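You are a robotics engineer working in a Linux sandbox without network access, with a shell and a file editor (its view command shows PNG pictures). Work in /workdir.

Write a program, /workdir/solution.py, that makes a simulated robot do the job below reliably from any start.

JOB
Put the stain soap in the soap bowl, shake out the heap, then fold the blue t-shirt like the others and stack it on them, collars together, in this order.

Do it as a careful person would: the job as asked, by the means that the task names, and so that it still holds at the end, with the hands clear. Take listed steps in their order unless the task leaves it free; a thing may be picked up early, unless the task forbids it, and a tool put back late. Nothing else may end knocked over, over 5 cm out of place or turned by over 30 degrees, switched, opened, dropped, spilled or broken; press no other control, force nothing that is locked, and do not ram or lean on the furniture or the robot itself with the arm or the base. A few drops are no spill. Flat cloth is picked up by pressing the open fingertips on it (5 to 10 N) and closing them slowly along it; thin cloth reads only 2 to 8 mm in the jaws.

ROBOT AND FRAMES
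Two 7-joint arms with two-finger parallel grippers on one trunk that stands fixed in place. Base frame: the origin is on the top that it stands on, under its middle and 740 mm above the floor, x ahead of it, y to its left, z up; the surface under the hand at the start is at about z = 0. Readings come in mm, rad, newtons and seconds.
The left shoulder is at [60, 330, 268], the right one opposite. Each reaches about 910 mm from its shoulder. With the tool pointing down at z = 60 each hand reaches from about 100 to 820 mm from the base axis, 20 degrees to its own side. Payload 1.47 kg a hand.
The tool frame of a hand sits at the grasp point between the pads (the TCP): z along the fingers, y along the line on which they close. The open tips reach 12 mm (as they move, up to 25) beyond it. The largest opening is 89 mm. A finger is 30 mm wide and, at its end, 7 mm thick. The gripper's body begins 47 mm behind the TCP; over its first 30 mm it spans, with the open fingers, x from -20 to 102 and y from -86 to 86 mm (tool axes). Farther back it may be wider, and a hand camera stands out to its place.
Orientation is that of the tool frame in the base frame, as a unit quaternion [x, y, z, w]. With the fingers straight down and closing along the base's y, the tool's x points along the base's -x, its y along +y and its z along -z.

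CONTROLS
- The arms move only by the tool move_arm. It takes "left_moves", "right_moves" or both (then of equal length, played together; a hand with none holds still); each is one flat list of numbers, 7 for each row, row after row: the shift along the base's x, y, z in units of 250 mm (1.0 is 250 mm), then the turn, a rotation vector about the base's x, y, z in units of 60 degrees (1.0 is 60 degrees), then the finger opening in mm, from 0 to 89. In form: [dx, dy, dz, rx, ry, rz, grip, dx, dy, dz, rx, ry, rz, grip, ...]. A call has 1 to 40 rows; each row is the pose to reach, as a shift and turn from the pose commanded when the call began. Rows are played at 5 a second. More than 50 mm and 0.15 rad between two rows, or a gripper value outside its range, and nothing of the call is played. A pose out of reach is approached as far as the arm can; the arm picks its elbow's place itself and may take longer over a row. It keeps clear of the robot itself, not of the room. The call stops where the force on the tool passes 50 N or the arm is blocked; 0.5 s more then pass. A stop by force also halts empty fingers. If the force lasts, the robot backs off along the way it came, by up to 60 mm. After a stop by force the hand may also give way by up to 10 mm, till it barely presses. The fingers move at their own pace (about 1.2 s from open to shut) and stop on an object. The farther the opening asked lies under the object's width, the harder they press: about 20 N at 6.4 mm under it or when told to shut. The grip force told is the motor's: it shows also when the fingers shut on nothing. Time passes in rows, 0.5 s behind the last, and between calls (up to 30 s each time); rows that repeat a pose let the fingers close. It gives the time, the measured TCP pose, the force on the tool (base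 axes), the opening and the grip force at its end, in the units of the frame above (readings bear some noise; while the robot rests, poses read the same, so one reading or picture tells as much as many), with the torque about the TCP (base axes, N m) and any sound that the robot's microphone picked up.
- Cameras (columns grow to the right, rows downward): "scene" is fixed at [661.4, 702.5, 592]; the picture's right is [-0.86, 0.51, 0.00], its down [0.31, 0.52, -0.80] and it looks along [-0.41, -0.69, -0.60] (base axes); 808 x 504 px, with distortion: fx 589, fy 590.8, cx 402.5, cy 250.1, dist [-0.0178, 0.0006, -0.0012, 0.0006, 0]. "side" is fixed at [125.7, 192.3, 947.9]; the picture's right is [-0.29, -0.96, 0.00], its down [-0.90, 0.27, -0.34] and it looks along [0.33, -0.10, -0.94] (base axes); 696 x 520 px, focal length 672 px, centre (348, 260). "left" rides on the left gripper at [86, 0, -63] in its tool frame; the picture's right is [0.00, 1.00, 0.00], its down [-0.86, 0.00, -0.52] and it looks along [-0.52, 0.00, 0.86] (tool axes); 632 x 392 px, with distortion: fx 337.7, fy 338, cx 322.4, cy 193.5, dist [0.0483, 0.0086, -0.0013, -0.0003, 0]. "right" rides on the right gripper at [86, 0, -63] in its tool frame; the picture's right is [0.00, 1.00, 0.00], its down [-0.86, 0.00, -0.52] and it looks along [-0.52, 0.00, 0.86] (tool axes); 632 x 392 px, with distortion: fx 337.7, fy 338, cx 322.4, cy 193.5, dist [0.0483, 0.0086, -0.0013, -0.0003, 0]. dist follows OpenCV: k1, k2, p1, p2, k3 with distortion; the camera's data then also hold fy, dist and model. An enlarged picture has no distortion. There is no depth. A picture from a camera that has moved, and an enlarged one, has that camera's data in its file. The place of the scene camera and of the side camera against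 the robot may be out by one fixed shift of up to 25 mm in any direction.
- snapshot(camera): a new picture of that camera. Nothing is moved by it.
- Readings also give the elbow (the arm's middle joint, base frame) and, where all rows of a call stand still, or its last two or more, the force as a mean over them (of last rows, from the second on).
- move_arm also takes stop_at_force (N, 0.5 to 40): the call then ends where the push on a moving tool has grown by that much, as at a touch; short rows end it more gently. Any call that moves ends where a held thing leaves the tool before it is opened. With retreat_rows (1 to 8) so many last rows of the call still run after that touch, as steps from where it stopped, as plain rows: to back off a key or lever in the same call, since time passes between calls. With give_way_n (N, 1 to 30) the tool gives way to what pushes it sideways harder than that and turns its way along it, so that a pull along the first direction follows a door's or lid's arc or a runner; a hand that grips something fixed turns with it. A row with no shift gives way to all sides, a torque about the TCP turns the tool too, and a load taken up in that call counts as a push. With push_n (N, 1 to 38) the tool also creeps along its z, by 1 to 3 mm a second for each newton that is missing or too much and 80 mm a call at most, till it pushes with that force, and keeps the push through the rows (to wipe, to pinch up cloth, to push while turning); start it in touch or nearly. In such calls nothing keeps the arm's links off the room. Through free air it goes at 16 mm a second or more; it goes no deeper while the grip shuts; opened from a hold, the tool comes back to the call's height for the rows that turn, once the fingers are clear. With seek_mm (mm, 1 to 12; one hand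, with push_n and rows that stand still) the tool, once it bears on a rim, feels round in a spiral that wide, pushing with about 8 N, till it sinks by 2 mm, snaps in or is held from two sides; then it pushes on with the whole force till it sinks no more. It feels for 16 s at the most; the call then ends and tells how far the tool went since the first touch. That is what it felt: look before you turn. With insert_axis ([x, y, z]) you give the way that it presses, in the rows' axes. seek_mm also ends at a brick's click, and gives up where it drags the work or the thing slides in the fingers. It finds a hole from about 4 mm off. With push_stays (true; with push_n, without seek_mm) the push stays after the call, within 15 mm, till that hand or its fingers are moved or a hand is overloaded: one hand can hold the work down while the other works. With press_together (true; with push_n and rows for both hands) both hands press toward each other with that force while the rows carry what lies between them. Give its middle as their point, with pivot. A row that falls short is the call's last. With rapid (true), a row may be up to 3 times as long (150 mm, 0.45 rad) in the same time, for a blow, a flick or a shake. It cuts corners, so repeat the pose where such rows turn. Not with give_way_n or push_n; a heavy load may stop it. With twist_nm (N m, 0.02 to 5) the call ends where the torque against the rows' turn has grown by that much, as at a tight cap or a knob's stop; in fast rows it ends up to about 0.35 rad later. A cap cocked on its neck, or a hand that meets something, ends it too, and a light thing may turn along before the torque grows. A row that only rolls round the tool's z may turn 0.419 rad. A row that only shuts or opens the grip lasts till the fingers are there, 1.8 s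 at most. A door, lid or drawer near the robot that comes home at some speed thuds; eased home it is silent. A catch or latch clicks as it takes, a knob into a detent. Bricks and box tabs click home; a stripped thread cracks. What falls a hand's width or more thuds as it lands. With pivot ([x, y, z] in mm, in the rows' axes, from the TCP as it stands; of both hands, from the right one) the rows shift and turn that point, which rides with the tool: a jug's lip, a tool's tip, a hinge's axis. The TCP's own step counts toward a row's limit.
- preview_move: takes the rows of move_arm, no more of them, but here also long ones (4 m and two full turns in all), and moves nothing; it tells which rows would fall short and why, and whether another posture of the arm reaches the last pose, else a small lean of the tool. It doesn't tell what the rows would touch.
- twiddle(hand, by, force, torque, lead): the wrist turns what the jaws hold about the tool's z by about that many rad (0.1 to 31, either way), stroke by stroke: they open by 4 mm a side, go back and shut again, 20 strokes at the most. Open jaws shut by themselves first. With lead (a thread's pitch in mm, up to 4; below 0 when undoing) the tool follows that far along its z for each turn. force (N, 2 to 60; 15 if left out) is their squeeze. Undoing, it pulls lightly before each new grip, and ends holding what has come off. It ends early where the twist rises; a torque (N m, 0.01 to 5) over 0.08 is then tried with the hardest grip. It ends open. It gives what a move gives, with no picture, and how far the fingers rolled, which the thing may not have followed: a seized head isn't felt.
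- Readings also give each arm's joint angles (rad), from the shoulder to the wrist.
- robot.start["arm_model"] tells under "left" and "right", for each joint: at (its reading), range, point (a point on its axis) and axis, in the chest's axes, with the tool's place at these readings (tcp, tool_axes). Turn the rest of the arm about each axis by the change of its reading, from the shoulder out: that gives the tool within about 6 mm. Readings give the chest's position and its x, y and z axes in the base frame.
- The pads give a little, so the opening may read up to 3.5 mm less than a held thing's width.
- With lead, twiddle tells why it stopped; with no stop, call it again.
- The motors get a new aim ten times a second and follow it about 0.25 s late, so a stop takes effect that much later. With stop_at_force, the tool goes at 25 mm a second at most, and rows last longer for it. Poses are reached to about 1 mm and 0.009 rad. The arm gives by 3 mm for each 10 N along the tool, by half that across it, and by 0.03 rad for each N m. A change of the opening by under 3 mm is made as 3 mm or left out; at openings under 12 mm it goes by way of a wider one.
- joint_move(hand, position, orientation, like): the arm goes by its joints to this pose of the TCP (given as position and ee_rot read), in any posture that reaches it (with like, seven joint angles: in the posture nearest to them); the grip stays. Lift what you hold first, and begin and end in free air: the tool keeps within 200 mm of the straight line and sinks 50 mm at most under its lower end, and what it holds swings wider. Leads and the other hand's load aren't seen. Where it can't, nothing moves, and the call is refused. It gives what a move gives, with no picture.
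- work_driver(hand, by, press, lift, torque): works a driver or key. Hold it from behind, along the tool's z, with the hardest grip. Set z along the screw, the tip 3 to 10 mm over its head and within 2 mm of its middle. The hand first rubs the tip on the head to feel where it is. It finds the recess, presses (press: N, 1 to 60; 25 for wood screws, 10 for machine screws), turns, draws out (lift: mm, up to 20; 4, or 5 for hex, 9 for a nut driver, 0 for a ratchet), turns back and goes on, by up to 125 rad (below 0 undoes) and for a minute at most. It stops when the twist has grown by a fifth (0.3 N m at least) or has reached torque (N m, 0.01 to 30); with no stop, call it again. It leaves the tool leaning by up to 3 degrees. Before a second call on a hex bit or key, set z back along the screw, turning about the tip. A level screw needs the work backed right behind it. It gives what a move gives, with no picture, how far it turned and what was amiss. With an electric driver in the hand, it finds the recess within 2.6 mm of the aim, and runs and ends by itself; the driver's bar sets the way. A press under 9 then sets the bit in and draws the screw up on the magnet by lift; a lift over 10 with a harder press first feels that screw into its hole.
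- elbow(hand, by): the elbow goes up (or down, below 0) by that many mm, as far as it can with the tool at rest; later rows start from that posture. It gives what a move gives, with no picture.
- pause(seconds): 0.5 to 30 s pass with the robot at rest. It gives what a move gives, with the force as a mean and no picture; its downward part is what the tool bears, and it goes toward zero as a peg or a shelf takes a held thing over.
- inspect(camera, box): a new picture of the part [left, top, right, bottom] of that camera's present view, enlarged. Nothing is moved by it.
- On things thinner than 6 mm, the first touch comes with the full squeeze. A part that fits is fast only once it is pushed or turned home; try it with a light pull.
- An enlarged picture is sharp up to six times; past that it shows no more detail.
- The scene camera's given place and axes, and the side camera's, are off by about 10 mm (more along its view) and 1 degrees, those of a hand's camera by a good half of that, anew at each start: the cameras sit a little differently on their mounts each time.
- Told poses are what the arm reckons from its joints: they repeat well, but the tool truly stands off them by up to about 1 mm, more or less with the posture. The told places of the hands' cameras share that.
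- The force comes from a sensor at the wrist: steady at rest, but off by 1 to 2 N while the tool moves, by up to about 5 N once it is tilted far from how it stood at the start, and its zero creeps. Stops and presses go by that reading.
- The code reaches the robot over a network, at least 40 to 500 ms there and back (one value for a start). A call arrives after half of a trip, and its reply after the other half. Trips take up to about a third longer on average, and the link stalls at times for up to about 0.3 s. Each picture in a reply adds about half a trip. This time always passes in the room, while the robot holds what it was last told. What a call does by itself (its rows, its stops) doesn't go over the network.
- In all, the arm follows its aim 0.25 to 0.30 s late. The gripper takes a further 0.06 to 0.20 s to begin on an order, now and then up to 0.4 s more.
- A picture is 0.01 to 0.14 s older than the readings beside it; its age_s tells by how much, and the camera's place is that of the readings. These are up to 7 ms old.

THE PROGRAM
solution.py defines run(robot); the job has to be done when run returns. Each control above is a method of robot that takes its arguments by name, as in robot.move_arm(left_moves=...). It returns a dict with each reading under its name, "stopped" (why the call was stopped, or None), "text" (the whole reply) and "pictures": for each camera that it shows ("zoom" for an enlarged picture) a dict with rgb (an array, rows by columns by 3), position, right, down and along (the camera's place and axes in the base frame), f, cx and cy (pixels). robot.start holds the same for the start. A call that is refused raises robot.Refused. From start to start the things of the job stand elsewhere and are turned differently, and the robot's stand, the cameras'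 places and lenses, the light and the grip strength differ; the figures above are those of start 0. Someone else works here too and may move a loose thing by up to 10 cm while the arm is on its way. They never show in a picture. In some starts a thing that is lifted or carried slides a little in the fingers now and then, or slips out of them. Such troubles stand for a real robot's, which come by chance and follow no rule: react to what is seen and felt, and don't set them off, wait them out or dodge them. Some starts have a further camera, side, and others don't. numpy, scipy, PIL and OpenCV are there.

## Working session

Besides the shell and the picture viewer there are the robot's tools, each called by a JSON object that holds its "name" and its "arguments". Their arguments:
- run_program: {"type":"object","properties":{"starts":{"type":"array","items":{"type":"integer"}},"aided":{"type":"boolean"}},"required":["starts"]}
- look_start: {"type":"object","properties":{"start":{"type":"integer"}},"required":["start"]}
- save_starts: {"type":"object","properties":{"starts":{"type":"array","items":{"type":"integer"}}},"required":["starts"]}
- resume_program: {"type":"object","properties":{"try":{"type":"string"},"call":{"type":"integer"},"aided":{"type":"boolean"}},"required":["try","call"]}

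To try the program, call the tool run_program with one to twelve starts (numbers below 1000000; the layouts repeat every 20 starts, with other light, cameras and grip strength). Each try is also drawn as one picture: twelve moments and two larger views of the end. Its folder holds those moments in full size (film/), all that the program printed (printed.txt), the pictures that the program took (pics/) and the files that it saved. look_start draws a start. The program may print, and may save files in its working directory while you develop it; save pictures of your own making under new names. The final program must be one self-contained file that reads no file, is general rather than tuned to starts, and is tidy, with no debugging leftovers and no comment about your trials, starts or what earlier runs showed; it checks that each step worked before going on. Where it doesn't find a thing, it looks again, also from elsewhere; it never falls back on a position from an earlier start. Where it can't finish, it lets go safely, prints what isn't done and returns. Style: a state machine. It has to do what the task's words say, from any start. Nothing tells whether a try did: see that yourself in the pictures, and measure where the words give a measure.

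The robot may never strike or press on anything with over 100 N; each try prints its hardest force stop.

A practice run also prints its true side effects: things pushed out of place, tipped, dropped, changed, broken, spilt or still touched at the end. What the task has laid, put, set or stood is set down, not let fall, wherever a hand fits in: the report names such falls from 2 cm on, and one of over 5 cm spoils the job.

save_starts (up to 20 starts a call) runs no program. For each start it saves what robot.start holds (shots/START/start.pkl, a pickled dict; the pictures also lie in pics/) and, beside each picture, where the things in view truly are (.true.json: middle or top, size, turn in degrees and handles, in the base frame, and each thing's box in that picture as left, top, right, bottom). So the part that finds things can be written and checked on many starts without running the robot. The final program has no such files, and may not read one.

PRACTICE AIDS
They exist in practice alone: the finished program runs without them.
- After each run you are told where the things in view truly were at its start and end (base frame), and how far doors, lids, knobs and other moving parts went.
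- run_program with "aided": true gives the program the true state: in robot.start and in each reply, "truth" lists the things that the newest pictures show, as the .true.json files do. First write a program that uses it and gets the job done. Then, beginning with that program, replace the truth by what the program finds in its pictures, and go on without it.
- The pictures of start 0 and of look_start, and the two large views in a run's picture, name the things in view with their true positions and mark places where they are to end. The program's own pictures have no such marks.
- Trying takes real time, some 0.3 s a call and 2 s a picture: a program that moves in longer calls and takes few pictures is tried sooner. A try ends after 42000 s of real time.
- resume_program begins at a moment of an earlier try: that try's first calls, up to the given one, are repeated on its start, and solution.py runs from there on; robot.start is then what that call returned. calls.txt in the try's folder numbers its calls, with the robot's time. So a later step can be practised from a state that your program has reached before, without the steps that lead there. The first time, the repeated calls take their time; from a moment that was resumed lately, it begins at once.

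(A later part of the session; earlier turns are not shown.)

```bash
cd /workdir && cat src/d_hands.py src/dev_log.py src/v016.py src/vdry.py; cat dev/lib.py dev/seq.py dev/t_sol.py
```

```text
LEANS = ((0, 0), (20, 2), (35, 6), (-15, 3))        # leans of the tool about the closing line, with their costs
FEASIBLE = 40.0                                     # a plan that costs more is not carried out


class Style:
    """How cloth is pinched and let go; lengths in mm."""

    def __init__(self, bite, thick=3.0, land=12.0, loss=0.0, loose=11.0, follow=45.0, rise=3.0, diagonal=False):
        self.bite, self.diagonal = bite, diagonal   # the jaws' opening; whether they close across a corner
        self.thick, self.land = thick, land         # the cloth's height at the pinch; the fingertips' at the end
        self.loss, self.loose = loss, loose         # the length that the pinch gathers up; how far the jaws open to let go
        self.follow, self.rise = follow, rise       # how far the loosened fingers go on, and up

    def pinch(self, edge, out, side=None):
        """The point and closing heading for an edge facing `out`, by a corner on its `side` if there is one."""
        inset = self.bite / 2 - 7
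        if side is None:
            return edge - inset * out, heading(out)
        return edge - inset * out - 17 * side, heading(out + self.diagonal * side)


HEAP = Style(45, thick=15, land=14, follow=0)
SHOULDER = Style(45, thick=15, land=14, follow=20)
FETCH = Style(45, thick=45, land=25, follow=0)
HEM_LAY = Style(45, land=12, follow=20)
FLAP_HEM = Style(45, land=12, loss=36)
FLAP_SLEEVE = Style(45, thick=5, land=20, loss=20)
HALF = Style(45, thick=10, land=24, loss=15, diagonal=True)
PACKET = Style(70, thick=18, land=PILE_HEIGHT + 27, loss=27, loose=26, follow=40, rise=30)


def touching(xy, z, turn, opening=0.0):
    """The pose in which the lowest corner of a fingertip is at height z."""
    x, y, _ = abs(turn.as_matrix()[2])
    return at(xy, z + 13 * x + (opening / 2 + 5) * y), turn


def backed(pose, by):
    """The pose drawn back along the fingers."""
    return pose[0] - by * pose[1].apply([0, 0, 1]), pose[1]


def leaving(xy, way, turn, style):
    """The last poses of a path: down, on along `way` while the cloth slides out, and up."""
    end = xy + style.follow * way
    return [touching(xy, style.land, turn, 16), touching(end, style.land + style.rise, turn, 16), (at(end, style.land + 110), turn)]


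class Hands:
    """Plans and carries out the ways of handling the shirt."""

    def __init__(self, rig):
        self.rig = rig

    def clear_of(self, pinch):
        """The pinch, moved away from the bowl and the pile as far as the fingers need."""
        point, closing = pinch
        for outside, _ in self.rig.obstacles:
            away = outside(point + np.eye(2)) - outside(point)
            point = point + np.clip(CLEAR - outside(point), 0, 60) * away
        return point, closing

    def take(self, plan):
        """Presses the open fingertips on the cloth and shuts them; gives the plan as it is then followed."""
        rig = self.rig
        plan = rig.begin(plan, max(o.style.bite for o in plan.options.values()))
        rig.move({h: [(o.path[1][0] + [0, 0, o.style.thick + 4], o.path[1][1])] for h, o in plan.options.items()})
        wait = 4 + int(max(o.style.thick for o in plan.options.values()) / 4)
        rig.play({h: [(rig.pose[h], rig.grip[h])] * wait + [(rig.pose[h], 0)] for h in plan.hands}, push_n=7)
        if any(rig.pose[h][0][2] - o.path[1][0][2] > max(o.style.thick, 17) for h, o in plan.options.items()):
            raise Trouble('the fingers did not get down')
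        self.check_hold(plan)
        return plan

    def check_hold(self, plan):
        if min(self.rig.opening(hand) for hand in plan.hands) < .8:
            raise Trouble('no cloth in the jaws')

    def release(self, plan, ends):
        """Loosens the jaws at the first of three poses, lets the cloth slide out up to the second and rises."""
        rows = {}
        for hand, (first, second, third) in ends.items():
            loose = max(self.rig.opening(hand), 5) + plan.options[hand].style.loose
            rows[hand] = ([(first, loose), (between(first, second, .5), loose), (second, loose), (second, loose + 14)]
                          + [(between(second, third, k / 3), loose + 14) for k in (1, 2, 3)])
        self.rig.play(rows)

    def carry_out(self, plan, pause=None):
        """Pinches, follows the paths, with a stop before the pose `pause` for the cloth to hang still, and lets go."""
        plan = self.take(plan)
        for first, last in ((2, pause), (pause, -2)) if pause else ((2, -2),):
            self.rig.move(plan.part(first, last), step=35)
            self.check_hold(plan)
        self.release(plan, plan.part(-3))

    def lay_path(self, hand, way, spot, span, style):
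        """Picks up a point, hangs the shirt out and draws it down over the table toward the spot."""
        point, camera, lean, turn, pitch, last_lean, far, scale = way
        over = lambda along, z: at(spot.point(along * scale, SIDE[hand] * span / 2), z * scale)
        bearing = heading(over(350, 0)[:2] - self.rig.arms[hand].base)
        toward = bearing - np.clip(wrap(bearing - spot.angle), -20, 20)
        first, high, last = tool(camera, lean), tool(camera + turn, pitch, toward), tool(camera + turn, last_lean)
        return [(at(point, 170), first), touching(point, 0, first), (at(point, 170), first), (over(250, 610), high),
                (over(far, 540), high), (over(far - 40, 420), high), (over(250, 170), tool(camera + turn, 20, toward)),
                (over(80, 50), last)] + leaving(over(10, 0)[:2], -spot.axes[0], last, style)

    def plan_lay(self, pinches, spot, style, span=None, scale=1.0):
        """The pinches are the left hand's and the right one's; `span` is their distance along the cloth, if it is known,
        and `scale` the share of the shirt's length that hangs from them."""
        turn = wrap(spot.angle + 90 - heading(pinches[0][0] - pinches[1][0]))

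        def options(hand, pinch, far):
            (point, closing), found = self.clear_of(pinch), []
            for flip, (lean, cost), (last, more), pitch, extra in itertools.product(
                    (90, -90), LEANS, LEANS[::3], (40, 58), (0,) if span else (0, 45, -45)):
                way = point, closing + flip, lean, turn + extra, pitch, last, far, scale
                cost += more + abs(extra) / 20 + (540 - far) / 20 * bool(span) + max(abs(turn) - 100, 0) / 2
                found.append(Option(self.lay_path(hand, way, spot, span or 450, style), cost, way=way, style=style, span=span))
            return found

        return cheapest(self.rig.choose({hand: options(hand, pinch, far) for hand, pinch in zip(HANDS, pinches)})
                        for far in ((540, 460) if span else (480,)) if abs(turn) <= 140)

    def lay(self, plan, spot):
        """Lifts the shirt by two points, pulls it taut, shakes it and lays it down."""
        rig, plan = self.rig, self.take(plan)
        part = lambda width, first, last=None: {h: self.lay_path(h, o.way, spot, width, o.style)[first:last]
                                                for h, o in plan.options.items()}
        apart, span = lambda: norm(rig.pose['left'][0] - rig.pose['right'][0]), plan.options['left'].span
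        rig.move(part(span or min(apart() + 70, 400), 2, 4), step=80)
        self.check_hold(plan)
        if not span:
            rig.move(part(465, 3, 4), stop_at_force=2.5)
            span = apart() - 15
        swings = [at(along * spot.axes[0], z) for along, z in ((0, 0), (70, -40), (-50, -10), (70, -40), (-50, -10), (70, -40), (0, 0))]
        rig.play({h: [((pose[0] + swing, pose[1]), 0) for swing in swings] for h, (pose,) in part(span, 3, 4).items()}, rapid=True)
        self.check_hold(plan)
        rig.move(part(span, 4, 9), step=70)
        self.release(plan, part(span, 8))

    def plan_fetch(self, point, z, spot):
        """One hand lifts the shirt by a point at height z and draws it down over the spot."""
        def options(hand, _):
            found, base = [], self.rig.arms[hand].base
            for turn, (lean, cost) in itertools.product((0, 45, -45, 90, -90), LEANS):
                first = tool(heading(point - base) + turn, lean, heading(point - base))
                high, last = (tool(heading(spot.point(300, 0) - base), k) for k in (35, 10))
                path = [(at(point, z + 170), first), touching(point, z, first), (at(point, z + 200), first),
                        (at(point, 520), tool(heading(point - base) + turn, 40, heading(point - base))), (at(spot.point(300, 0), 520), high)]
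                found.append(Option(path + leaving(spot.point(140, 0), -spot.axes[0], last, FETCH), cost + abs(turn) / 45, style=FETCH))
            return found

        return self.rig.assign([point], options)

    def plan_fold(self, jobs):
        """Each job (pinch, landing point, style) takes cloth over a fold line in an arc."""
        def options(hand, job):
            (start, closing), end, style = job
            radius, way, found = norm(end - start) / 2, (end - start) / norm(end - start), []
            turn = -2 * wrap(closing - heading(way), 180) * style.diagonal
            for flip, (lean, cost), (last_lean, more) in itertools.product((90, -90), LEANS, LEANS):
                first, last = tool(closing + flip, lean), tool(closing + flip + turn, last_lean)
                arc = [(at(start + (end - start) * s, 8 + radius * k + style.land * s), between((start, first), (end, last), s)[1])
                       for s, k in ((.12, .4), (.35, .7), (.6, .66), (.85, .3))]
                path = [(at(start, 130), first), touching(start, 0, first)] + arc + leaving(end, way, last, style)
                found.append(Option(path, cost + more, style=style))
            return found

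        return self.rig.assign(jobs, options)

    def plan_carry(self, packet, edges, pile):
        """Hangs the packet from two points of its collar end and lays it on the pile, fold first.

        At the pinch, at the touch-down and at the end each tool has a tilt toward the fold, a roll and a twist.
        Where the pile's far edge is out of reach, the packet hangs askew and touches down with one corner."""
        sides = dict(zip(HANDS, (1, -1) if abs(wrap(pile.angle)) < 60 else (-1, 1)))
        toward = sides[max(HANDS, key=lambda hand: norm(pile.centre - self.rig.arms[hand].base))]
        wanted, spread = np.array([12, 0, 0, 25, 0, 0, 22, 0, 0]), np.array([5, 9, 9, 22, 25, 14, 18, 22, 12])

        def option(hand, x, skew):
            def turn(frame, tilt, roll, twist):
                return tool(frame.angle + 90 * sides[hand] + twist, np.hypot(tilt, roll), frame.angle + heading((tilt, roll)))

            def hung(share, rise):
                ahead = unit(pile.angle + toward * skew * share)
                hanging = share * max((pile.point(packet.length / 2, k * packet.width / 2) - end) @ ahead for k in (1, -1))
                return at(end + hanging * ahead, PILE_HEIGHT + hanging + rise), turn(pile, *(share * x[3:6] + (1 - share) * x[6:]))

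            start = PACKET.pinch(edges[sides[hand]], -packet.axes[0])[0]
            along, across = packet.local(start) + [PACKET.loss, 0]
            end, length, first = pile.point(along, across), packet.length / 2 - along, turn(packet, *x[:3])
            lifted, over = (at(start + length * packet.axes[0], length + 40), turn(packet, 20, *x[1:3])), hung(1, 45)
            middle = between(lifted, over, .5)
            path = [(at(start, 140), first), touching(start, 0, first), (at(start + 15 * packet.axes[0], 45), first), lifted,
                    (middle[0] + [0, 0, 30], middle[1]), over, hung(1, 0), hung(.5, 12)]
            off = (x - wanted - [0, 0, 0, 0, 0, x[2], 0, 0, x[2]]) / spread
            return Option(path + leaving(end, -pile.axes[0], turn(pile, *x[6:]), PACKET), off @ off + skew / 4, x=x, style=PACKET, skew=skew)

        def guesses(hand):
            leans = []
            for along in (packet.length / 2, 60 - packet.length / 2):
                out = pile.point(along, 74 * sides[hand]) - self.rig.arms[hand].base
                leans.append(np.clip((norm(out) - 665) / 3.2, 15, 70) * unit(heading(out) - pile.angle))
            return [np.r_[8, 0, twist, *(leans[0] + [more, 0]), twist, *(leans[1] + [more, 0]), twist]
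                    for twist in (0, 20, -20) for more in (0, 15)]

        plans = []
        for skew in (0, 12, 24):
            if cheapest(plans).cost > 20 + skew / 2:
                plan = self.rig.choose({h: [option(h, x, skew) for x in guesses(h)] for h in HANDS})
                plans.append(self.rig.refine(plan, lambda hand, x: option(hand, x, skew), spread))
        return cheapest(plans)


# ---- development only
import os, time, traceback, json, pickle
START = int(os.getcwd().split('start')[-1].split('_')[0]) if '_start' in os.getcwd() else int(os.environ.get('START', 0))
LOG = open('log.txt', 'a') if '_start' in os.getcwd() else None
T0 = time.time(); EV = []; CAP = 6000
def log(*a): print(*a, file=LOG, flush=True)
def r0(v): return np.round(np.array(v, float)).astype(int).tolist()
def event(kind, **kw):
    EV.append(dict(kind=kind, **kw))
    if LOG: pickle.dump(EV, open('events.pkl', 'wb'))
def box(b): return b and [round(float(v), 1) for v in (*b.centre, b.angle, b.length, b.width)]
class Spy:
    def __init__(s, robot):
        s.r = robot; s.start = s.last = robot.start; s.Refused = robot.Refused; s.n = 0; s.truth = {}; s.note(robot.start); s.state = s.tag = ''
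    def note(s, L):
        for t in L.get('truth') or []: s.truth[t['name']] = t
    def __getattr__(s, name):
        def call(**kw):
            t = time.time(); s.n += 1
            try: L = getattr(s.r, name)(**kw)
            except s.Refused as e: log(' ', s.n, name, 'REFUSED', e); raise
            if name == 'preview_move':
                log('  preview', L['text'][:300].replace('\n', ' ')); return L
            s.note(L); head = '  %d %s t %.1f real %.0f' % (s.n, name, L.get('time_s', 0), time.time() - t)
            if name in ('snapshot', 'inspect'):
                b = [x for x in L.get('truth') or [] if 'blue' in x['name']]; cam = kw['camera']; p = L['pictures'][cam]
                if LOG:
                    cv2.imwrite('v%03d.png' % s.n, np.ascontiguousarray(p['rgb'][..., ::-1]))
                    log(head, cam, s.tag, {k: (b[0].get(k) if k in ('lies_open', 'top_z') else r0(b[0].get(k, 0))) for k in ('own_corners', 'neck', 'lies_open', 'top_z')} if b else '')
                event('pic', n=s.n, camera=cam, state=s.state, tag=s.tag, opening=s.last.get(cam + '_opening'), data={k: v for k, v in p.items() if k != 'rgb'}, truth=L.get('truth'))
            else:
                s.last = L; hs = [h for h in HANDS if h + '_moves' in kw or kw.get('hand') == h] or HANDS
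                n = len(kw.get(hs[0] + '_moves', [])) // 7
                odd = [l for l in L['text'].split('\n') if any(w in l for w in ('reach', 'meet', 'short', 'sound', 'thud'))]
                if LOG: log(head, n or '', {k: v for k, v in kw.items() if k in ('push_n', 'stop_at_force', 'rapid')} or '', *['%s %s %s %s' % (h[0].upper(), r0(L[h + '_position']), L[h + '_opening'], L[h + '_force']) for h in hs], L['stopped'] or '', odd or '', '| q', *[np.round(L[h + '_joint angles'], 1).tolist() for h in hs])
            return L
        return call
    def thing(s, name): return [t for k, t in s.truth.items() if name in k][0]
    def extra(s, tag, *cameras):
        s.tag = tag
        for c in cameras: s.snapshot(camera=c)
        s.tag = ''
def hook(obj, name, before=None, after=None):
    f = getattr(obj, name)
    def g(*a, **k):
        if before: before(*a, **k)
        r = f(*a, **k)
        if after: after(r, *a, **k)
        return r
    g.__name__ = name; setattr(obj, name, g)
STATES = 'survey put_soap check_soap size_up shake_out turn_round fetch lay_flat fold_side check_sides fold_half check_packet stack check_stack'.split()
def instrument(J, R):
    def enter(name):
        def f():
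            R.state = name; log('STATE', name, 'n', R.n, 't', R.last.get('time_s'), 'real %.0f' % (time.time() - T0), time.strftime('%H:%M:%S'))
            if time.time() - T0 > CAP and name in ('shake_out', 'fetch', 'turn_round'): raise TimeoutError
        return f
    for name in STATES: hook(J, name, enter(name))
    def surveyed(r):
        e = J.eyes; event('calib', green=e.green, errors=e.errors, table=box(e.table), bowl=J.bowl, pile=box(J.pile), soap=box(J.soap))
        log('found bowl', J.bowl, 'soap', box(J.soap), 'pile', box(J.pile), 'table', box(e.table))
    hook(J, 'survey', after=surveyed)
    hook(J, 'choose_spots', after=lambda r: (log('spot', box(J.spot), box(J.rough_spot)), event('spot', box=box(J.spot), rough=box(J.rough_spot))))
    hook(J, 'look', after=lambda c, *a, **k: event('look', n=R.n, state=R.state, frame=box(J.frame), z=a[0] if a else 4))
    hook(J, 'let_go', lambda: log('let_go'))
    def taking(plan, *a):
        log('take cost %.1f' % plan.cost, {h: (r0(o.path[1][0]), r0(heading(o.path[1][1].apply([1, 0, 0]))), r0(np.degrees(np.arccos(min(1, -o.path[1][1].apply([0, 0, 1])[2])))), '->', r0(o.path[-3][0]), r0(getattr(o, 'x', [])), getattr(o, 'skew', '')) for h, o in plan.options.items()})
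        event('take', n=R.n, state=R.state, paths={h: [(p[0], p[1].as_quat()) for p in o.path] for h, o in plan.options.items()}, styles=[vars(o.style).copy() for o in plan.options.values()], cost=plan.cost, pile=box(J.pile), shape=box(J.shape))
    hook(J.rig, 'begin', after=taking)
    hook(J, 'excess', after=lambda r, *a: (log('MEASURE', R.state, box(J.shape), 'out %.0f' % J.shape.outside(J.cloth.outline).max(), 'excess %.0f' % r, 'pile', box(J.pile), 'rel', r0(J.pile.local(J.shape.centre))), event('measure', n=R.n, state=R.state, shape=box(J.shape), pile=box(J.pile), excess=r)))
    hook(J.hands, 'release', lambda plan, ends: event('release', n=R.n, ends={h: [(p[0], p[1].as_quat()) for p in path] for h, path in ends.items()}))
def run(robot):
    R = Spy(robot); J = Job(R); instrument(J, R); vary(J, R)
    try: J.run()
    except TimeoutError: log('CAP'); print('cap')
    except Exception: log(traceback.format_exc()); print('crash')
    log('END', R.last.get('time_s'), 'real %.0f' % (time.time() - T0))
def vary(J, R):
    global CAP
    CAP = 5200
    if START % 2 and START % 20 != 13: PACKET.loose = 40
    hook(J.hands, 'release', lambda plan, ends: R.extra('held', 'scene', *ends) if LOG and R.state in ('stack', 'fetch') else None)
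    def last(r):
        R.tag = 'end'; J.eyes.above(J.pile.centre, 330); R.tag = ''
    hook(J, 'check_stack', after=last)
    if START in (122, 132): HEM_LAY.follow = 40
def vary(J, R):
    def dry():
        J.soap_done = True; J.choose_spots(); rig = J.rig
        packet = Box(J.spot.point(95, 0), J.spot.angle, 237, 210)
        plan = J.hands.plan_carry(packet, {s: packet.point(-118, s * 74) for s in (1, -1)}, J.pile)
        plan = rig.begin(plan, 70); rig.set_grip(plan.hands, 8)
        for k in range(2, len(plan.options['left'].path)):
            try: rig.move(plan.part(k, k + 1), step=35)
            except Trouble as t: log('TROUBLE', k, t, R.last['text'][:600])
            log('AT', k, {h: r0(rig.measured(h)[0] - o.path[k][0]) for h, o in plan.options.items()})
            if k in (6, 8): R.extra('dry', 'scene', 'left', 'right')
        return None
    J.put_soap = dry
import sys,time,json,glob,os,re,pickle; sys.path.insert(0,'/workdir/tools')
from pic import load
for _f in ('a_motion','b_sight','c_cloth','d_hands','e_job'):
    if os.path.exists(f'/workdir/src/{_f}.py'): exec(compile(open(f'/workdir/src/{_f}.py').read(),_f+'.py','exec'))
def r0(v,k=0): return np.round(np.array(v,float),k).tolist() if k else np.round(np.array(v,float)).astype(int).tolist()
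def handpics(d): return [f for f in sorted(glob.glob(d+'/pics/*.png')) if 'left' in f or 'right' in f]
def mk(f,op=89): return View('left' if 'left' in f else 'right',load(f),op)
class Run:
    def __init__(s,d,sl=slice(2,10)):
        s.d=d; s.V=[mk(f) for f in handpics(d)[sl]]
        s.green={h:np.median(np.concatenate([v.table_tones() for v in s.V if v.hand==h]),0) for h in HANDS}
        for v in s.V: v.balance(s.green[v.hand])
        c=d+'/mount.pkl'
        if not os.path.exists(c): pickle.dump(mount_errors(s.V),open(c,'wb'))
        s.err=pickle.load(open(c,'rb'))
        for v in s.V: v.mount(s.err[v.hand])
        s.table=find_table(s.V)
    def view(s,f,op=89):
        if isinstance(f,int): f=glob.glob(s.d+'/pics/%03d_*.png'%f)[0]
        v=mk(f,op); v.balance(s.green[v.hand]); v.mount(s.err[v.hand]); return v
def show(patch,img): return np.ascontiguousarray(img[::-1,::-1])
def px(patch,xy):
    c=(np.array(xy)-patch.corner)@patch.axes.T/patch.step; return np.stack([patch.shape[1]-1-c[...,1],patch.shape[0]-1-c[...,0]],-1).round().astype(np.int32)
def sheet(I,cols,out):
    H=max(i.shape[0] for i in I); W=max(i.shape[1] for i in I); I=[np.pad(i,((0,H-i.shape[0]),(0,W-i.shape[1]),(0,0))) for i in I]
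    I=I+[I[0]*0]*(-len(I)%cols); cv2.imwrite(out,np.vstack([np.hstack(I[i:i+cols]) for i in range(0,len(I),cols)])[...,::-1])
def label(im,t,y=16): cv2.putText(im,t,(4,y),0,.5,(0,0,0),3); cv2.putText(im,t,(4,y),0,.5,(255,255,255),1); return im
def drawbox(im,patch,b,col=(255,255,0)): cv2.polylines(im,[px(patch,[b.point(a*b.length/2,c*b.width/2) for a,c in((1,1),(1,-1),(-1,-1),(-1,1))])],True,col,1)
def looks(d):
    fs=sorted(glob.glob(d+'/pics/*.png')); out=[]
    for i,f in enumerate(fs):
        if 'scene' in f and i>4 and 'scene' not in fs[i-1] and fs[i-1][-8:]==fs[i-2][-8:] and json.load(open(fs[i-2][:-3]+'json'))['position'][2]>550: out.append(fs[i-2])
    return out
def pic(v,c,half,s,z=4,ang=0,outline=True):
    q=Patch((c.points.min(0)+c.points.max(0))/2,half,s,ang); im=show(q,v.onto(q,z,v.rgb))
    if outline: cv2.polylines(im,[px(q,c.outline)],True,(255,255,0),1)
    return q,im
class Try:
    """A run with the events.pkl layer"""
    def __init__(s,d):
        if not os.path.isdir(d): d=sorted(glob.glob('/workdir/runs/*_start%s'%d))[-1]
        s.d=d; s.name=d.split('start')[-1]; s.E=pickle.load(open(d+'/events.pkl','rb')); c=[e for e in s.E if e['kind']=='calib'][-1]
        s.green,s.err,s.table,s.bowl,s.pile=c['green'],c['errors'],B_(c['table']),c['bowl'],B_(c['pile'])
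        s.pics={e['n']:e for e in s.E if e['kind']=='pic'}; s.looks=[e for e in s.E if e['kind']=='look']; s.takes=[e for e in s.E if e['kind']=='take']
    def rgb(s,n): return cv2.imread(s.d+'/v%03d.png'%n)[...,::-1].copy()
    def view(s,n):
        e=s.pics[n]; v=View(e['camera'],dict(e['data'],rgb=s.rgb(n)),e['opening']); v.balance(s.green[v.hand]); v.mount(s.err[v.hand]); return v
    def tagged(s,t): return [n for n,e in s.pics.items() if e['tag']==t]
    def truth(s,n,name='blue'): return next((t for t in s.pics[n]['truth'] or [] if name in t['name']),None)
def B_(b): return b and Box(b[:2],*b[2:])
def batch(*k): return [Try(d) for a in k for d in sorted(glob.glob('/workdir/runs/%03d_start*'%a),key=lambda d:int(d.split('start')[-1])) if os.path.exists(d+'/events.pkl')]
class R0:
    class Refused(Exception): pass
    def __init__(s,i): s.start=pickle.load(open(f'/workdir/shots/{i}/start.pkl','rb'))
def job_of(T):
    J=Job(R0(int(T.name)%20)); J.bowl,J.pile,J.eyes.table=T.bowl,T.pile,T.table; return J
def explain(J,plan):
    paths={h:o.path for h,o in plan.options.items()}; n=len(next(iter(paths.values()))); B={}
    for h,p in paths.items():
        arm=J.rig.arms[h]; q0,st,b=arm.follow([p],[4]*(n-1)); B[h]=b[0]; print(h,'strain',r0(st,1),'own',r0(plan.options[h].cost,1),getattr(plan.options[h],'way',''))
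        q=q0
        for k in range(n):
            for sh in ((1,) if k==0 else (.25,.5,.75,1)):
                P=p[0] if k==0 else between(p[k-1],p[k],sh); q,e=arm.inverse(q,tcp_of(P)[None],P[1].as_matrix()[None],6)
            print('   ',k,r0(p[k][0]),r0(q[0],2),r0(e,3),r0(arm.follow([p[:k+1]],[4]*k)[1],1))
    if len(B)==2:
        a,b=B['left'],B['right']; d=norm(a[:,:,None,:3]-b[:,None,:,:3])-a[:,:,None,3]-b[:,None,:,3]
        print('gap',[(r0(x.min()),*map(int,np.unravel_index(x.argmin(),x.shape))) for x in d[::4]])
exec(open('/workdir/dev/lib.py').read())
I=[]; cols=int(sys.argv[1])
for a in sys.argv[2:]:
    T=Try(a); L=T.looks
    for i,e in enumerate(L):
        v=T.view(e['n'])
        try: c=Cloth(v,T.table,e['z'])
        except Trouble: continue
        q,im=pic(v,c,310,2.,e['z'],outline=False); t=T.truth(e['n']); nxt=L[i+1]['n'] if i+1<len(L) else 1e9; st=''
        for x in [k for k in T.takes if e['n']<=k['n']<nxt][:1]:
            st=x['state']
            for h,p in x['paths'].items():
                d=Rot.from_quat(p[1][1]).apply([0,1,0])[:2]*22
                cv2.line(im,*[tuple(px(q,p[1][0][:2]+s*d).tolist()) for s in(1,-1)],(255,255,255) if h=='left' else (255,0,255),2)
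        if t:
            for k,p in enumerate(t['own_corners']): cv2.circle(im,tuple(px(q,np.array(p[:2])).tolist()),3,(255,0,0) if k<2 else (0,255,0),-1)
        I.append(label(im,'%s %d %s'%(T.name,e['n'],st)))
sheet(I,cols,'/workdir/view/a.png')
import os,sys; os.chdir('/workdir'); n=int(sys.argv[1]); os.environ['START']=str(n)
exec(open('/workdir/dev/lib.py').read()); exec(open('/workdir/tools/fake3.py').read())
G={'__name__':'solution'}; exec(compile(open('solution.py').read(),'solution.py','exec'),G); R=Fake3(n); G['run'](R)
B=Box.around(R.pts); print('FAKE END',n,r0(R.pile.local(B.centre)),r0([B.length,B.width]))
```

```bash
cd /workdir && grep -n "REFUSED" runs/01[5-7]_*/log.txt | cut -c1-260; echo; grep -n -B14 -A16 "REFUSED" runs/017_start132/log.txt | cut -c1-330 | head -70
```

```text
runs/015_start87/log.txt:57:  51 joint_move REFUSED it found no way there; nothing moved
runs/017_start102/log.txt:143:  122 joint_move REFUSED it found no way there; nothing moved
runs/017_start132/log.txt:161:  134 joint_move REFUSED it found no way there; nothing moved
runs/017_start132/log.txt:164:  136 joint_move REFUSED it found no way there; nothing moved

147-  124 snapshot t 0.0 real 2 right  {'own_corners': [[449, -239, 18], [380, -238, 19], [363, 136, 19], [446, 122, 17]], 'neck': [395, 232, 2], 'lies_open': 0.47, 'top_z': 41.0}
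148-MEASURE check_sides [406.7, -2.6, 91.4, 475.9, 181.1] out 10 excess -12 pile [835.1, 185.6, 98.1, 227.3, 203.9] rel [-126, 450]
149-STATE fold_half n 124 t 303.9 real 4226 21:17:52
150-  125 joint_move t 307.4 real 8   R [326, -389, 404] 88.8 [0.0, 0.2, -0.1]   | q [-0.2, -0.8, 0.0, 2.2, 0.0, 1.5, -0.1]
151-  126 move_arm t 309.0 real 4 1  L [326, 389, 404] 44.7 [0.3, -0.2, 0.0] R [326, -389, 404] 45.3 [-0.2, 0.2, 0.0]   | q [-0.2, -0.8, -0.0, 2.2, 0.0, 1.5, -0.0] [-0.2, -0.8, 0.0, 2.2, 0.0, 1.5, -0.1]
152-  127 joint_move t 312.1 real 8   L [328, 208, 152] 44.4 [-0.1, 0.4, -0.4]   | q [0.6, -0.6, 0.0, 2.8, -0.4, 0.9, 1.7]
153-  128 joint_move t 315.5 real 8   R [464, 208, 155] 45.3 [-0.1, 0.1, -0.1]   | q [0.8, 0.8, 0.0, 1.1, 0.3, 1.2, 1.5]
154-  preview every row is in reach
155-take cost 18.5 {'left': ([333, 214, 4], 46, 20, '->', [343, -199, 28], [], ''), 'right': ([460, 212, 3], -44, 15, '->', [470, -191, 27], [], '')}
156-  130 move_arm t 317.2 real 16 3  L [328, 207, 41] 44.7 [0.0, 0.3, -0.7] R [464, 207, 40] 45.3 [-0.1, 0.0, -0.4]   | q [0.4, -0.2, 0.1, 2.9, -0.8, 0.5, 2.1] [0.8, 0.9, 0.0, 1.2, 0.3, 1.0, 1.4]
157-  131 move_arm t 324.1 real 271 7 {'push_n': 7} L [335, 209, 31] 3.9 [2.0, -1.3, 7.8] R [461, 212, 31] 4.5 [-2.1, -0.8, 7.8]   | q [0.4, -0.1, 0.1, 2.9, -0.9, 0.4, 2.1] [0.8, 0.9, 0.0, 1.2, 0.3, 1.0, 1.5]
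158-  132 move_arm t 329.2 real 196 18  L [334, -190, 48] 3.9 [1.4, 0.0, 1.0] R [474, -188, 44] 3.9 [-1.5, 0.5, 0.9]   | q [0.9, 0.5, 0.2, 2.0, -0.7, 0.3, 0.9] [0.3, 0.4, 0.0, 2.1, -0.2, 0.9, -0.3]
159-  133 move_arm t 332.9 real 78 7  L [335, -236, 154] 30.0 [0.5, -0.2, 0.4] R [476, -233, 151] 30.0 [-0.3, 0.1, 0.0]   | q [0.8, 0.4, 0.3, 1.8, -0.5, 0.6, 0.7] [0.3, 0.1, 0.0, 2.1, -0.1, 1.1, -0.4]
160-STATE check_packet n 133 t 332.9 real 4816 21:27:42
161:  134 joint_move REFUSED it found no way there; nothing moved
162-  135 move_arm t 334.6 real 5 21  L [416, -144, 204] 30.0 [-4.1, 0.5, 1.7]  ['left hand out of reach, approached as far as the arm can: row 4 (row 4: the arm would meet the other arm; short by 11.0 mm and 0.017 rad)'] | q [0.7, 0.2, 0.3, 1.9, -0.4, 0.7, 0.6]
163-let_go
164:  136 joint_move REFUSED it found no way there; nothing moved
165-  137 move_arm t 335.7 real 3 18  L [416, -144, 204] 30.0 [-3.8, -0.4, 1.1]  ['left hand out of reach, approached as far as the arm can: row 1 (row 1: the arm would meet the other arm; short by 40.0 mm and 0.052 rad)'] | q [0.7, 0.2, 0.3, 1.9, -0.4, 0.7, 0.6]
166-STATE survey n 137 t 335.7 real 4826 21:27:52
167-  138 joint_move t 337.1 real 3   L [421, -105, 218] 30.0 [-0.6, -0.1, -0.3] stopped (left hand): the force on the tool passed its limit at 63 N (the readings are from after the stop) (hand on the other arm); the commanded pose is now the measured one  | q [0.7, 0.2, 0.3, 1.9, -0.4, 0.8, 0.5]
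168-let_go
169-  139 joint_move t 339.6 real 6   L [326, 389, 404] 30.0 [0.0, 0.4, 0.0]   | q [-0.2, -0.8, -0.0, 2.2, 0.0, 1.5, -0.0]
170-  140 joint_move t 341.6 real 5   R [325, -389, 403] 30.0 [0.2, 0.0, 0.1]   | q [-0.2, -0.8, -0.0, 2.2, 0.0, 1.5, -0.0]
171-STATE survey n 140 t 341.6 real 4839 21:28:06
172-  141 move_arm t 343.3 real 5 1  L [326, 389, 403] 88.8 [0.1, 0.0, 0.2]   | q [-0.2, -0.8, -0.0, 2.2, 0.0, 1.5, -0.0]
173-  142 joint_move t 344.7 real 3   L [317, 330, 581] 88.8 [-0.2, -0.1, -0.4]   | q [-0.0, -0.8, 0.0, 1.8, 0.0, 1.6, 0.0]
174-  143 snapshot t 0.0 real 1 left  {'own_corners': [[460, -261, 12], [377, -258, 21], [351, -71, 16], [485, -77, 9]], 'neck': [404, -241, 15], 'lies_open': 0.26, 'top_z': 39.0}
175-  144 joint_move t 346.6 real 4   L [346, 31, 580] 88.8 [0.5, -0.3, 0.9]   | q [0.6, -0.4, 0.0, 1.6, 0.3, 1.5, -0.5]
176-  145 snapshot t 0.0 real 1 left  {'own_corners': [[460, -261, 12], [377, -258, 21], [351, -71, 16], [485, -77, 9]], 'neck': [404, -241, 15], 'lies_open': 0.26, 'top_z': 39.0}
177-  146 joint_move t 349.9 real 8   L [423, 320, 440] 88.8 [-0.4, 0.0, -1.2]   | q [0.4, -0.5, 0.0, 2.0, -0.5, 1.5, 1.3]
178-  147 snapshot t 0.0 real 2 left  {'own_corners': [[460, -261, 12], [377, -258, 21], [351, -71, 16], [485, -77, 9]], 'neck': [404, -241, 15], 'lies_open': 0.26, 'top_z': 39.0}
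179-  148 joint_move t 351.8 real 4   L [410, 200, 493] 88.8 [-0.3, 0.7, -0.6]   | q [0.5, -0.9, 0.0, 2.4, -0.6, 0.8, 0.8]
180-  149 snapshot t 0.0 real 1 left  {'own_corners': [[460, -261, 12], [377, -258, 21], [351, -71, 16], [485, -77, 9]], 'neck': [404, -241, 15], 'lies_open': 0.26, 'top_z': 39.0}
```

```bash
cd /workdir && cat tools/fake3.py | head -120; ls tools dev
```

```text
"""Kinematics + flat rendered world with a scripted shirt, for catching code errors. exec after dev/lib.py"""
import sys; sys.path.insert(0,'/workdir/tools')
from fake import Fake
exec(open('/workdir/dev/t_spot.py').read().split("if __name__")[0].split('\n',1)[1])
class Fake3(Fake):
    def __init__(s,n,truth=True):
        super().__init__(n); T,s.bowl,s.pile,s.table=layout(n%20); rng=np.random.default_rng(n); s.rng=rng
        so=T.get('stain soap'); s.soap=Box(so['centre'][:2],so['yaw'],70,45) if so else Box((500,-100),20,70,45)
        b=T['blue painting t-shirt']; s.F=Box(b['centre'][:2],heading(np.array(b['neck'][:2])-b['centre'][:2]),0,0)
        s.P=Patch((450,0),(800,1000),2.); t=ndimage.gaussian_filter(rng.normal(size=s.P.shape),3); t2=ndimage.gaussian_filter(rng.normal(size=s.P.shape),8)
        s.tex=(1+.04*t/t.std()+.04*t2/t2.std())[...,None].astype(np.float32)
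        s.set_poly([(118,-9),(100,-20),(96,-45),(70,-60),(65,-92),(22,-100),(-40,-85),(-90,-45),(-129,8),(-85,50),(-8,78),(60,70)],s.F); s.stage='heap'; s.motif=np.zeros(len(s.pts),bool)
        s.pinch=None; s.has_soap=None; s.cam=s.start['pictures']; s.st.pop('pictures'); s.start['pictures']=s.cam
    def set_poly(s,poly,F):
        g=np.stack(np.meshgrid(np.arange(-140,520,1.3),np.arange(-290,290,1.3)),-1).reshape(-1,2)
        m=cv2.fillPoly(np.zeros((800,700),np.uint8),[(np.array(poly)+[200,350])[:,::-1].astype(np.int32)],1); c=(g+[200,350]).astype(int); s.mat=g[m[c[:,0],c[:,1]]>0]; s.pts=F.centre+s.mat@F.axes
    def tip(s,h):
        p,R=s.C[h].fk(s.q[h])[:2]; return p+24*R[:,2]
    def rep(s):
        r=super().rep(); r['stopped']=None; return r
    def move_arm(s,**kw):
        H=[h for h in HANDS if h+'_moves' in kw]; before={h:s.tip(h) for h in HANDS}
        if 'stop_at_force' in kw and s.pinch and len(H)==2:
            for h in H: kw[h+'_moves']=kw[h+'_moves'][:7]
        if 'push_n' in kw:
            for h in H: kw[h+'_moves']=[0,0,(8+45*(s.pile.outside(before[h][:2])<0)-before[h][2])/250/2,0,0,0,45,0,0,(8+45*(s.pile.outside(before[h][:2])<0)-before[h][2])/250,0,0,0,0]
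        r=super().move_arm(**kw); g={h:kw[h+'_moves'][-1] for h in H}
        if 'push_n' in kw and max(g.values())==0: s.pinch={h:s.tip(h)[:2] for h in H}; s.top=0
        elif s.pinch:
            s.top=max(s.top,*[s.tip(h)[2] for h in H])
            if max(g.values())>5: s.drop({h:before[h][:2] for h in s.pinch}); s.pinch=None
        for h in H:
            if g[h]==10 and norm(s.tip(h)[:2]-s.soap.centre)<15 and s.tip(h)[2]<30: s.has_soap=h
            if s.has_soap==h:
                s.soap=Box(s.tip(h)[:2],s.soap.angle,70,45)
                if g[h]>45: s.has_soap=None
                else: s.st[h+'_opening']=44.
            if s.pinch and h in s.pinch: s.st[h+'_opening']=3.
        return s.rep()
    def preview_move(s,**kw): return {'text':'every row is in reach'}
    def drop(s,E):
        S=s.pinch; half=[(0,176),(250,176),(280,210),(365,266),(450,170),(490,60),(470,0)]; full=half+[(x,-y) for x,y in half[::-1]]
        if max(norm(S[h]-E[h]) for h in S)<5: return
        if len(E)==1 and max(norm(S[h]-E[h]) for h in S)>200 and s.stage=='packet':
            s.set_poly([(118,-9),(100,-20),(96,-45),(70,-60),(65,-92),(22,-100),(-40,-85),(-90,-45),(-129,8),(-85,50),(-8,78),(60,70)],Box(list(E.values())[0]+[100,0],0,0,0)); s.stage='heap'; s.motif=np.zeros(len(s.pts),bool)
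        elif s.top>400:
            mid=(E['left']+E['right'])/2; a=heading(E['left']-E['right'])-90+s.rng.normal()*2
            if s.stage!='up':
                s.set_poly([(0,172),(230,175),(350,240),(360,190),(330,0),(360,-190),(350,-240),(230,-175),(0,-172)],Box(mid+350*unit(a),a+180+s.rng.normal()*6,0,0)); s.stage='up'
                s.motif=(abs(s.mat[:,0]-270)<45)&(abs(s.mat[:,1])<55)
            else:
                s.set_poly(full,Box(mid-10*unit(a),a,0,0)); s.stage='flat'; s.motif=np.zeros(len(s.pts),bool); s.layer=np.zeros(len(s.pts))
        elif s.stage=='packet':
            a,g=(heading(P['left']-P['right']) for P in (S,E)); A,G=Box((S['left']+S['right'])/2,a,0,0),Box((E['left']+E['right'])/2,g,0,0)
            s.pts=G.centre+A.local(s.pts)@G.axes-(32+float(os.environ.get('OFF',0)))*s.pile.axes[0]; os.environ['OFF']='0'
        else:
            M=[(S[h]+E[h])/2+(E[h]-S[h])/norm(E[h]-S[h])*10 for h in S]; w=sum(S[h]-E[h] for h in S); w=w/norm(w); long=abs(w@(s.pts[s.mat[:,0]>400].mean(0)-s.pts[s.mat[:,0]<50].mean(0)))>300
            if len(M)==2: n=unit(heading(M[0]-M[1])+90); w=n*np.sign(n@w)
            d=(s.pts-M[0])@w; s.pts=s.pts-2*np.maximum(d,0)[:,None]*w
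            if long: s.stage='packet'; s.motif=(d>0)&(abs(s.mat[:,0]-280)<45)&(abs(s.mat[:,1])<55)
        print('   fake:',s.stage)
    def snapshot(s,camera):
        if camera=='scene': return {'pictures':{'scene':s.cam['scene']},'text':''}
        p,R=s.C[camera].fk(s.q[camera])[:2]; pic=dict(s.cam[camera]); A=np.array([[0,1,0],[-.8547,0,-.519],[-.519,0,.8547]])@R.T
        pic.update(position=p+R@[86,0,-63],right=A[0],down=A[1],along=A[2]); u=np.stack(np.meshgrid(np.arange(632.),np.arange(392.)),-1).reshape(-1,1,2)
        if not hasattr(s,'fl'): s.fl={}
        if camera not in s.fl: s.fl[camera]=cv2.undistortPoints(u,np.array([[pic['f'],0,pic['cx']],[0,pic['fy'],pic['cy']],[0,0,1]]),np.array(pic['dist']))[:,0]
        ray=(np.c_[s.fl[camera],np.ones(len(u))]@A).reshape(392,632,3); ray[...,2]=np.minimum(ray[...,2],-1e-3)
        on=lambda z: pic['position'][:2]+ray[...,:2]*((z-pic['position'][2])/ray[...,2:])
        im=np.zeros((392,632,3),np.float32)+[110,92,80]; xy=on(0); im[s.table.outside(xy)<-10]=[105,128,96]; im*=s.P.read(s.tex[...,0],xy)[...,None]
        def cloth(sel,z):
            m=np.zeros(s.P.shape,np.uint8); c=((s.pts[sel]-s.P.corner)/2).round().astype(int); m[c[:,0],c[:,1]]=1; return s.P.read(m,on(z))>.5
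        im[norm(on(35)-s.bowl)<63]=[200,195,190]; im[s.soap.outside(on(12))<0]=[215,190,110]
        xy=on(35); im[s.pile.outside(xy)<0]=[165,70,62]; im[(norm(xy-s.pile.point(100,0))<55)&(s.pile.outside(xy)<0)]=[205,195,185]
        z=51 if s.pile.outside(s.pts.mean(0))<0 else 4; im[cloth(slice(None),z)]=[62,108,150]; im[cloth(s.motif,z)]=[205,195,185]
        pic['rgb']=np.clip(im+s.rng.normal(size=im.shape)*1.5,0,255).astype(np.uint8); s.lastpic=pic['rgb']
        return {'pictures':{camera:pic},'text':''}
dev:
c_cloth_old.py
cal008.json
cal1.py
chroma.py
e1.py
e2.py
e3.py
heaps.py
heaps1.py
held.py
hems.py
kin.py
lib.py
lib0.py
lib1.py
mos.py
packs.py
seq.py
sheet_looks.py
stacks.py
strips.py
t1.py
t2.py
t_body2.py
t_body3.py
t_carry.py
t_checks.py
t_fake.py
t_heap.py
t_masks.py
t_pk.py
t_plan.py
t_sol.py
t_spot.py
t_st.py
t_st2.py
t_survey.py
t_sz.py
t_turn.py
t_turn2.py
t_turn3.py
xs.py

tools:
build.sh
fake.py
fake2.py
fake3.py
geo.py
mont.py
pic.py
stages.py
xbuild.sh
zoomlook.py
```

```bash
cd /workdir && python dev/seq.py 5 104 && grep -n "MEASURE\|take cost\|would meet\|^STATE" runs/017_start104/log.txt | cut -c1-250
```

```text
1:STATE survey n 0 t 0.0 real 0 20:07:24
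25:STATE put_soap n 22 t 29.6 real 128 20:09:32
34:  31 move_arm t 47.3 real 7 5  R [259, 294, 182] 44.9 [0.8, -0.6, -1.3]  ['right hand out of reach, approached as far as the arm can: row 5 (row 5: the arm would meet the other arm; short by 10.0 mm and 0.0 rad)'] | q [1.0, 0.7, 0.3, 1.2, 0.1, 1.3
42:STATE check_soap n 37 t 59.7 real 242 20:11:26
46:STATE size_up n 39 t 64.1 real 268 20:11:52
49:STATE shake_out n 41 t 76.8 real 294 20:12:18
55:take cost 7.0 {'left': ([572, 195, 0], 85, 0, '->', [366, 308, 14], [], ''), 'right': ([682, 16, 4], -30, 20, '->', [212, -115, 14], [], '')}
63:STATE size_up n 53 t 112.0 real 1393 20:30:37
73:STATE lay_flat n 62 t 129.6 real 1438 20:31:22
79:take cost 4.6 {'left': ([612, 80, 0], -116, 0, '->', [175, 173, 15], [], ''), 'right': ([478, -173, 0], -116, 0, '->', [225, -109, 12], [], '')}
86:STATE size_up n 73 t 160.7 real 2040 20:41:24
92:STATE fold_side n 78 t 170.4 real 2074 20:41:58
98:take cost 9.6 {'right': ([151, 172, 7], -173, 35, '->', [161, 95, 16], [], ''), 'left': ([493, 313, 0], 7, 0, '->', [530, 31, 20], [], '')}
103:STATE check_sides n 87 t 193.7 real 2580 20:50:24
109:STATE fold_side n 92 t 203.5 real 2613 20:50:57
115:take cost 0.0 {'left': ([191, -128, 0], 7, 0, '->', [182, -65, 12], [], ''), 'right': ([589, -76, 0], 7, 0, '->', [577, 10, 20], [], '')}
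120:STATE check_sides n 101 t 223.0 real 3062 20:58:26
126:MEASURE check_sides [390.8, 36.2, 5.1, 483.8, 196.1] out 15 excess -7 pile [477.5, -320.9, -18.8, 227.6, 205.3] rel [-197, 310]
127:STATE fold_half n 106 t 232.6 real 3113 20:59:16
133:take cost 16.7 {'left': ([599, 137, 0], 140, 0, '->', [192, 100, 24], [], ''), 'right': ([611, 4, 3], -130, 15, '->', [203, -33, 27], [], '')}
138:STATE check_packet n 115 t 261.2 real 3700 21:09:04
148:MEASURE check_packet [269.5, 32.6, 4.9, 243.1, 222.0] out 17 excess 2 pile [476.8, -320.1, -18.4, 227.8, 204.7] rel [-308, 269]
149:STATE size_up n 124 t 277.7 real 3742 21:09:45
152:STATE shake_out n 126 t 279.6 real 3747 21:09:51
158:take cost 5.8 {'left': ([366, 147, 0], -130, 0, '->', [366, 308, 14], [], ''), 'right': ([165, -83, 0], 50, 0, '->', [212, -115, 14], [], '')}
166:STATE size_up n 138 t 312.0 real 4439 21:21:23
174:STATE shake_out n 145 t 322.9 real 4471 21:21:54
180:take cost 5.8 {'left': ([443, 229, 0], 30, 0, '->', [366, 308, 14], [], ''), 'right': ([228, -70, 0], 80, 0, '->', [212, -115, 14], [], '')}
188:STATE size_up n 157 t 357.6 real 5150 21:33:13
196:STATE shake_out n 164 t 370.5 real 5196 21:33:59
202:take cost 4.4 {'left': ([349, 308, 0], -65, 0, '->', [366, 308, 14], [], ''), 'right': ([447, -89, 0], 130, 0, '->', [212, -115, 14], [], '')}
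210:STATE size_up n 176 t 403.6 real 5866 21:45:10
220:STATE lay_flat n 185 t 419.7 real 5900 21:45:44
226:take cost 12.7 {'left': ([215, -84, 0], -21, 0, '->', [173, 186, 15], [], ''), 'right': ([513, -184, 0], -21, 0, '->', [227, -123, 12], [], '')}
233:STATE size_up n 196 t 452.7 real 6253 21:51:36
239:STATE fold_side n 201 t 463.7 real 6275 21:51:59
245:take cost 6.8 {'right': ([172, 191, 4], -171, 20, '->', [187, 100, 12], [], ''), 'left': ([532, 291, 0], 9, 0, '->', [562, 100, 20], [], '')}
250:STATE check_sides n 210 t 490.0 real 6530 21:56:14
256:STATE fold_side n 215 t 500.2 real 6553 21:56:37
262:take cost 0.0 {'left': ([221, -116, 0], 9, 0, '->', [211, -53, 12], [], ''), 'right': ([568, -81, 0], 9, 0, '->', [547, 48, 20], [], '')}
267:STATE check_sides n 224 t 527.2 real 6846 22:01:30
273:MEASURE check_sides [402.7, 63.7, 10.7, 467.1, 185.2] out 14 excess -8 pile [476.8, -320.1, -18.4, 227.8, 204.7] rel [-191, 341]
274:STATE fold_half n 229 t 537.0 real 6868 22:01:52
280:take cost 26.5 {'left': ([601, 166, 3], 146, 15, '->', [205, 91, 24], [], ''), 'right': ([626, 51, 4], 56, 20, '->', [224, -25, 31], [], '')}
285:STATE check_packet n 238 t 565.2 real 7361 22:10:05
295:MEASURE check_packet [287.0, 45.4, 8.5, 239.1, 198.2] out 12 excess -3 pile [476.0, -322.4, -18.1, 227.4, 204.7] rel [-294, 291]
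296:STATE stack n 247 t 581.8 real 7429 22:11:13
302:take cost 18.0 {'left': ([185, 105, 1], 91, 6, '->', [437, -232, 74], [5, 4, -7, 35, -21, -11, 20, -10, -14], 0), 'right': ([196, -43, 2], -81, 8, '->', [381, -369, 72], [5, 6, 0, 33, -10, 0, 14, -4, -2], 0)}
311:STATE check_stack n 260 t 613.4 real 8106 22:22:30
317:MEASURE check_stack [485.8, -323.9, -16.7, 232.7, 194.3] out 17 excess 2 pile [476.0, -322.4, -18.1, 227.4, 204.7] rel [10, 2]
320:STATE fetch n 267 t 626.7 real 8145 22:23:09
```

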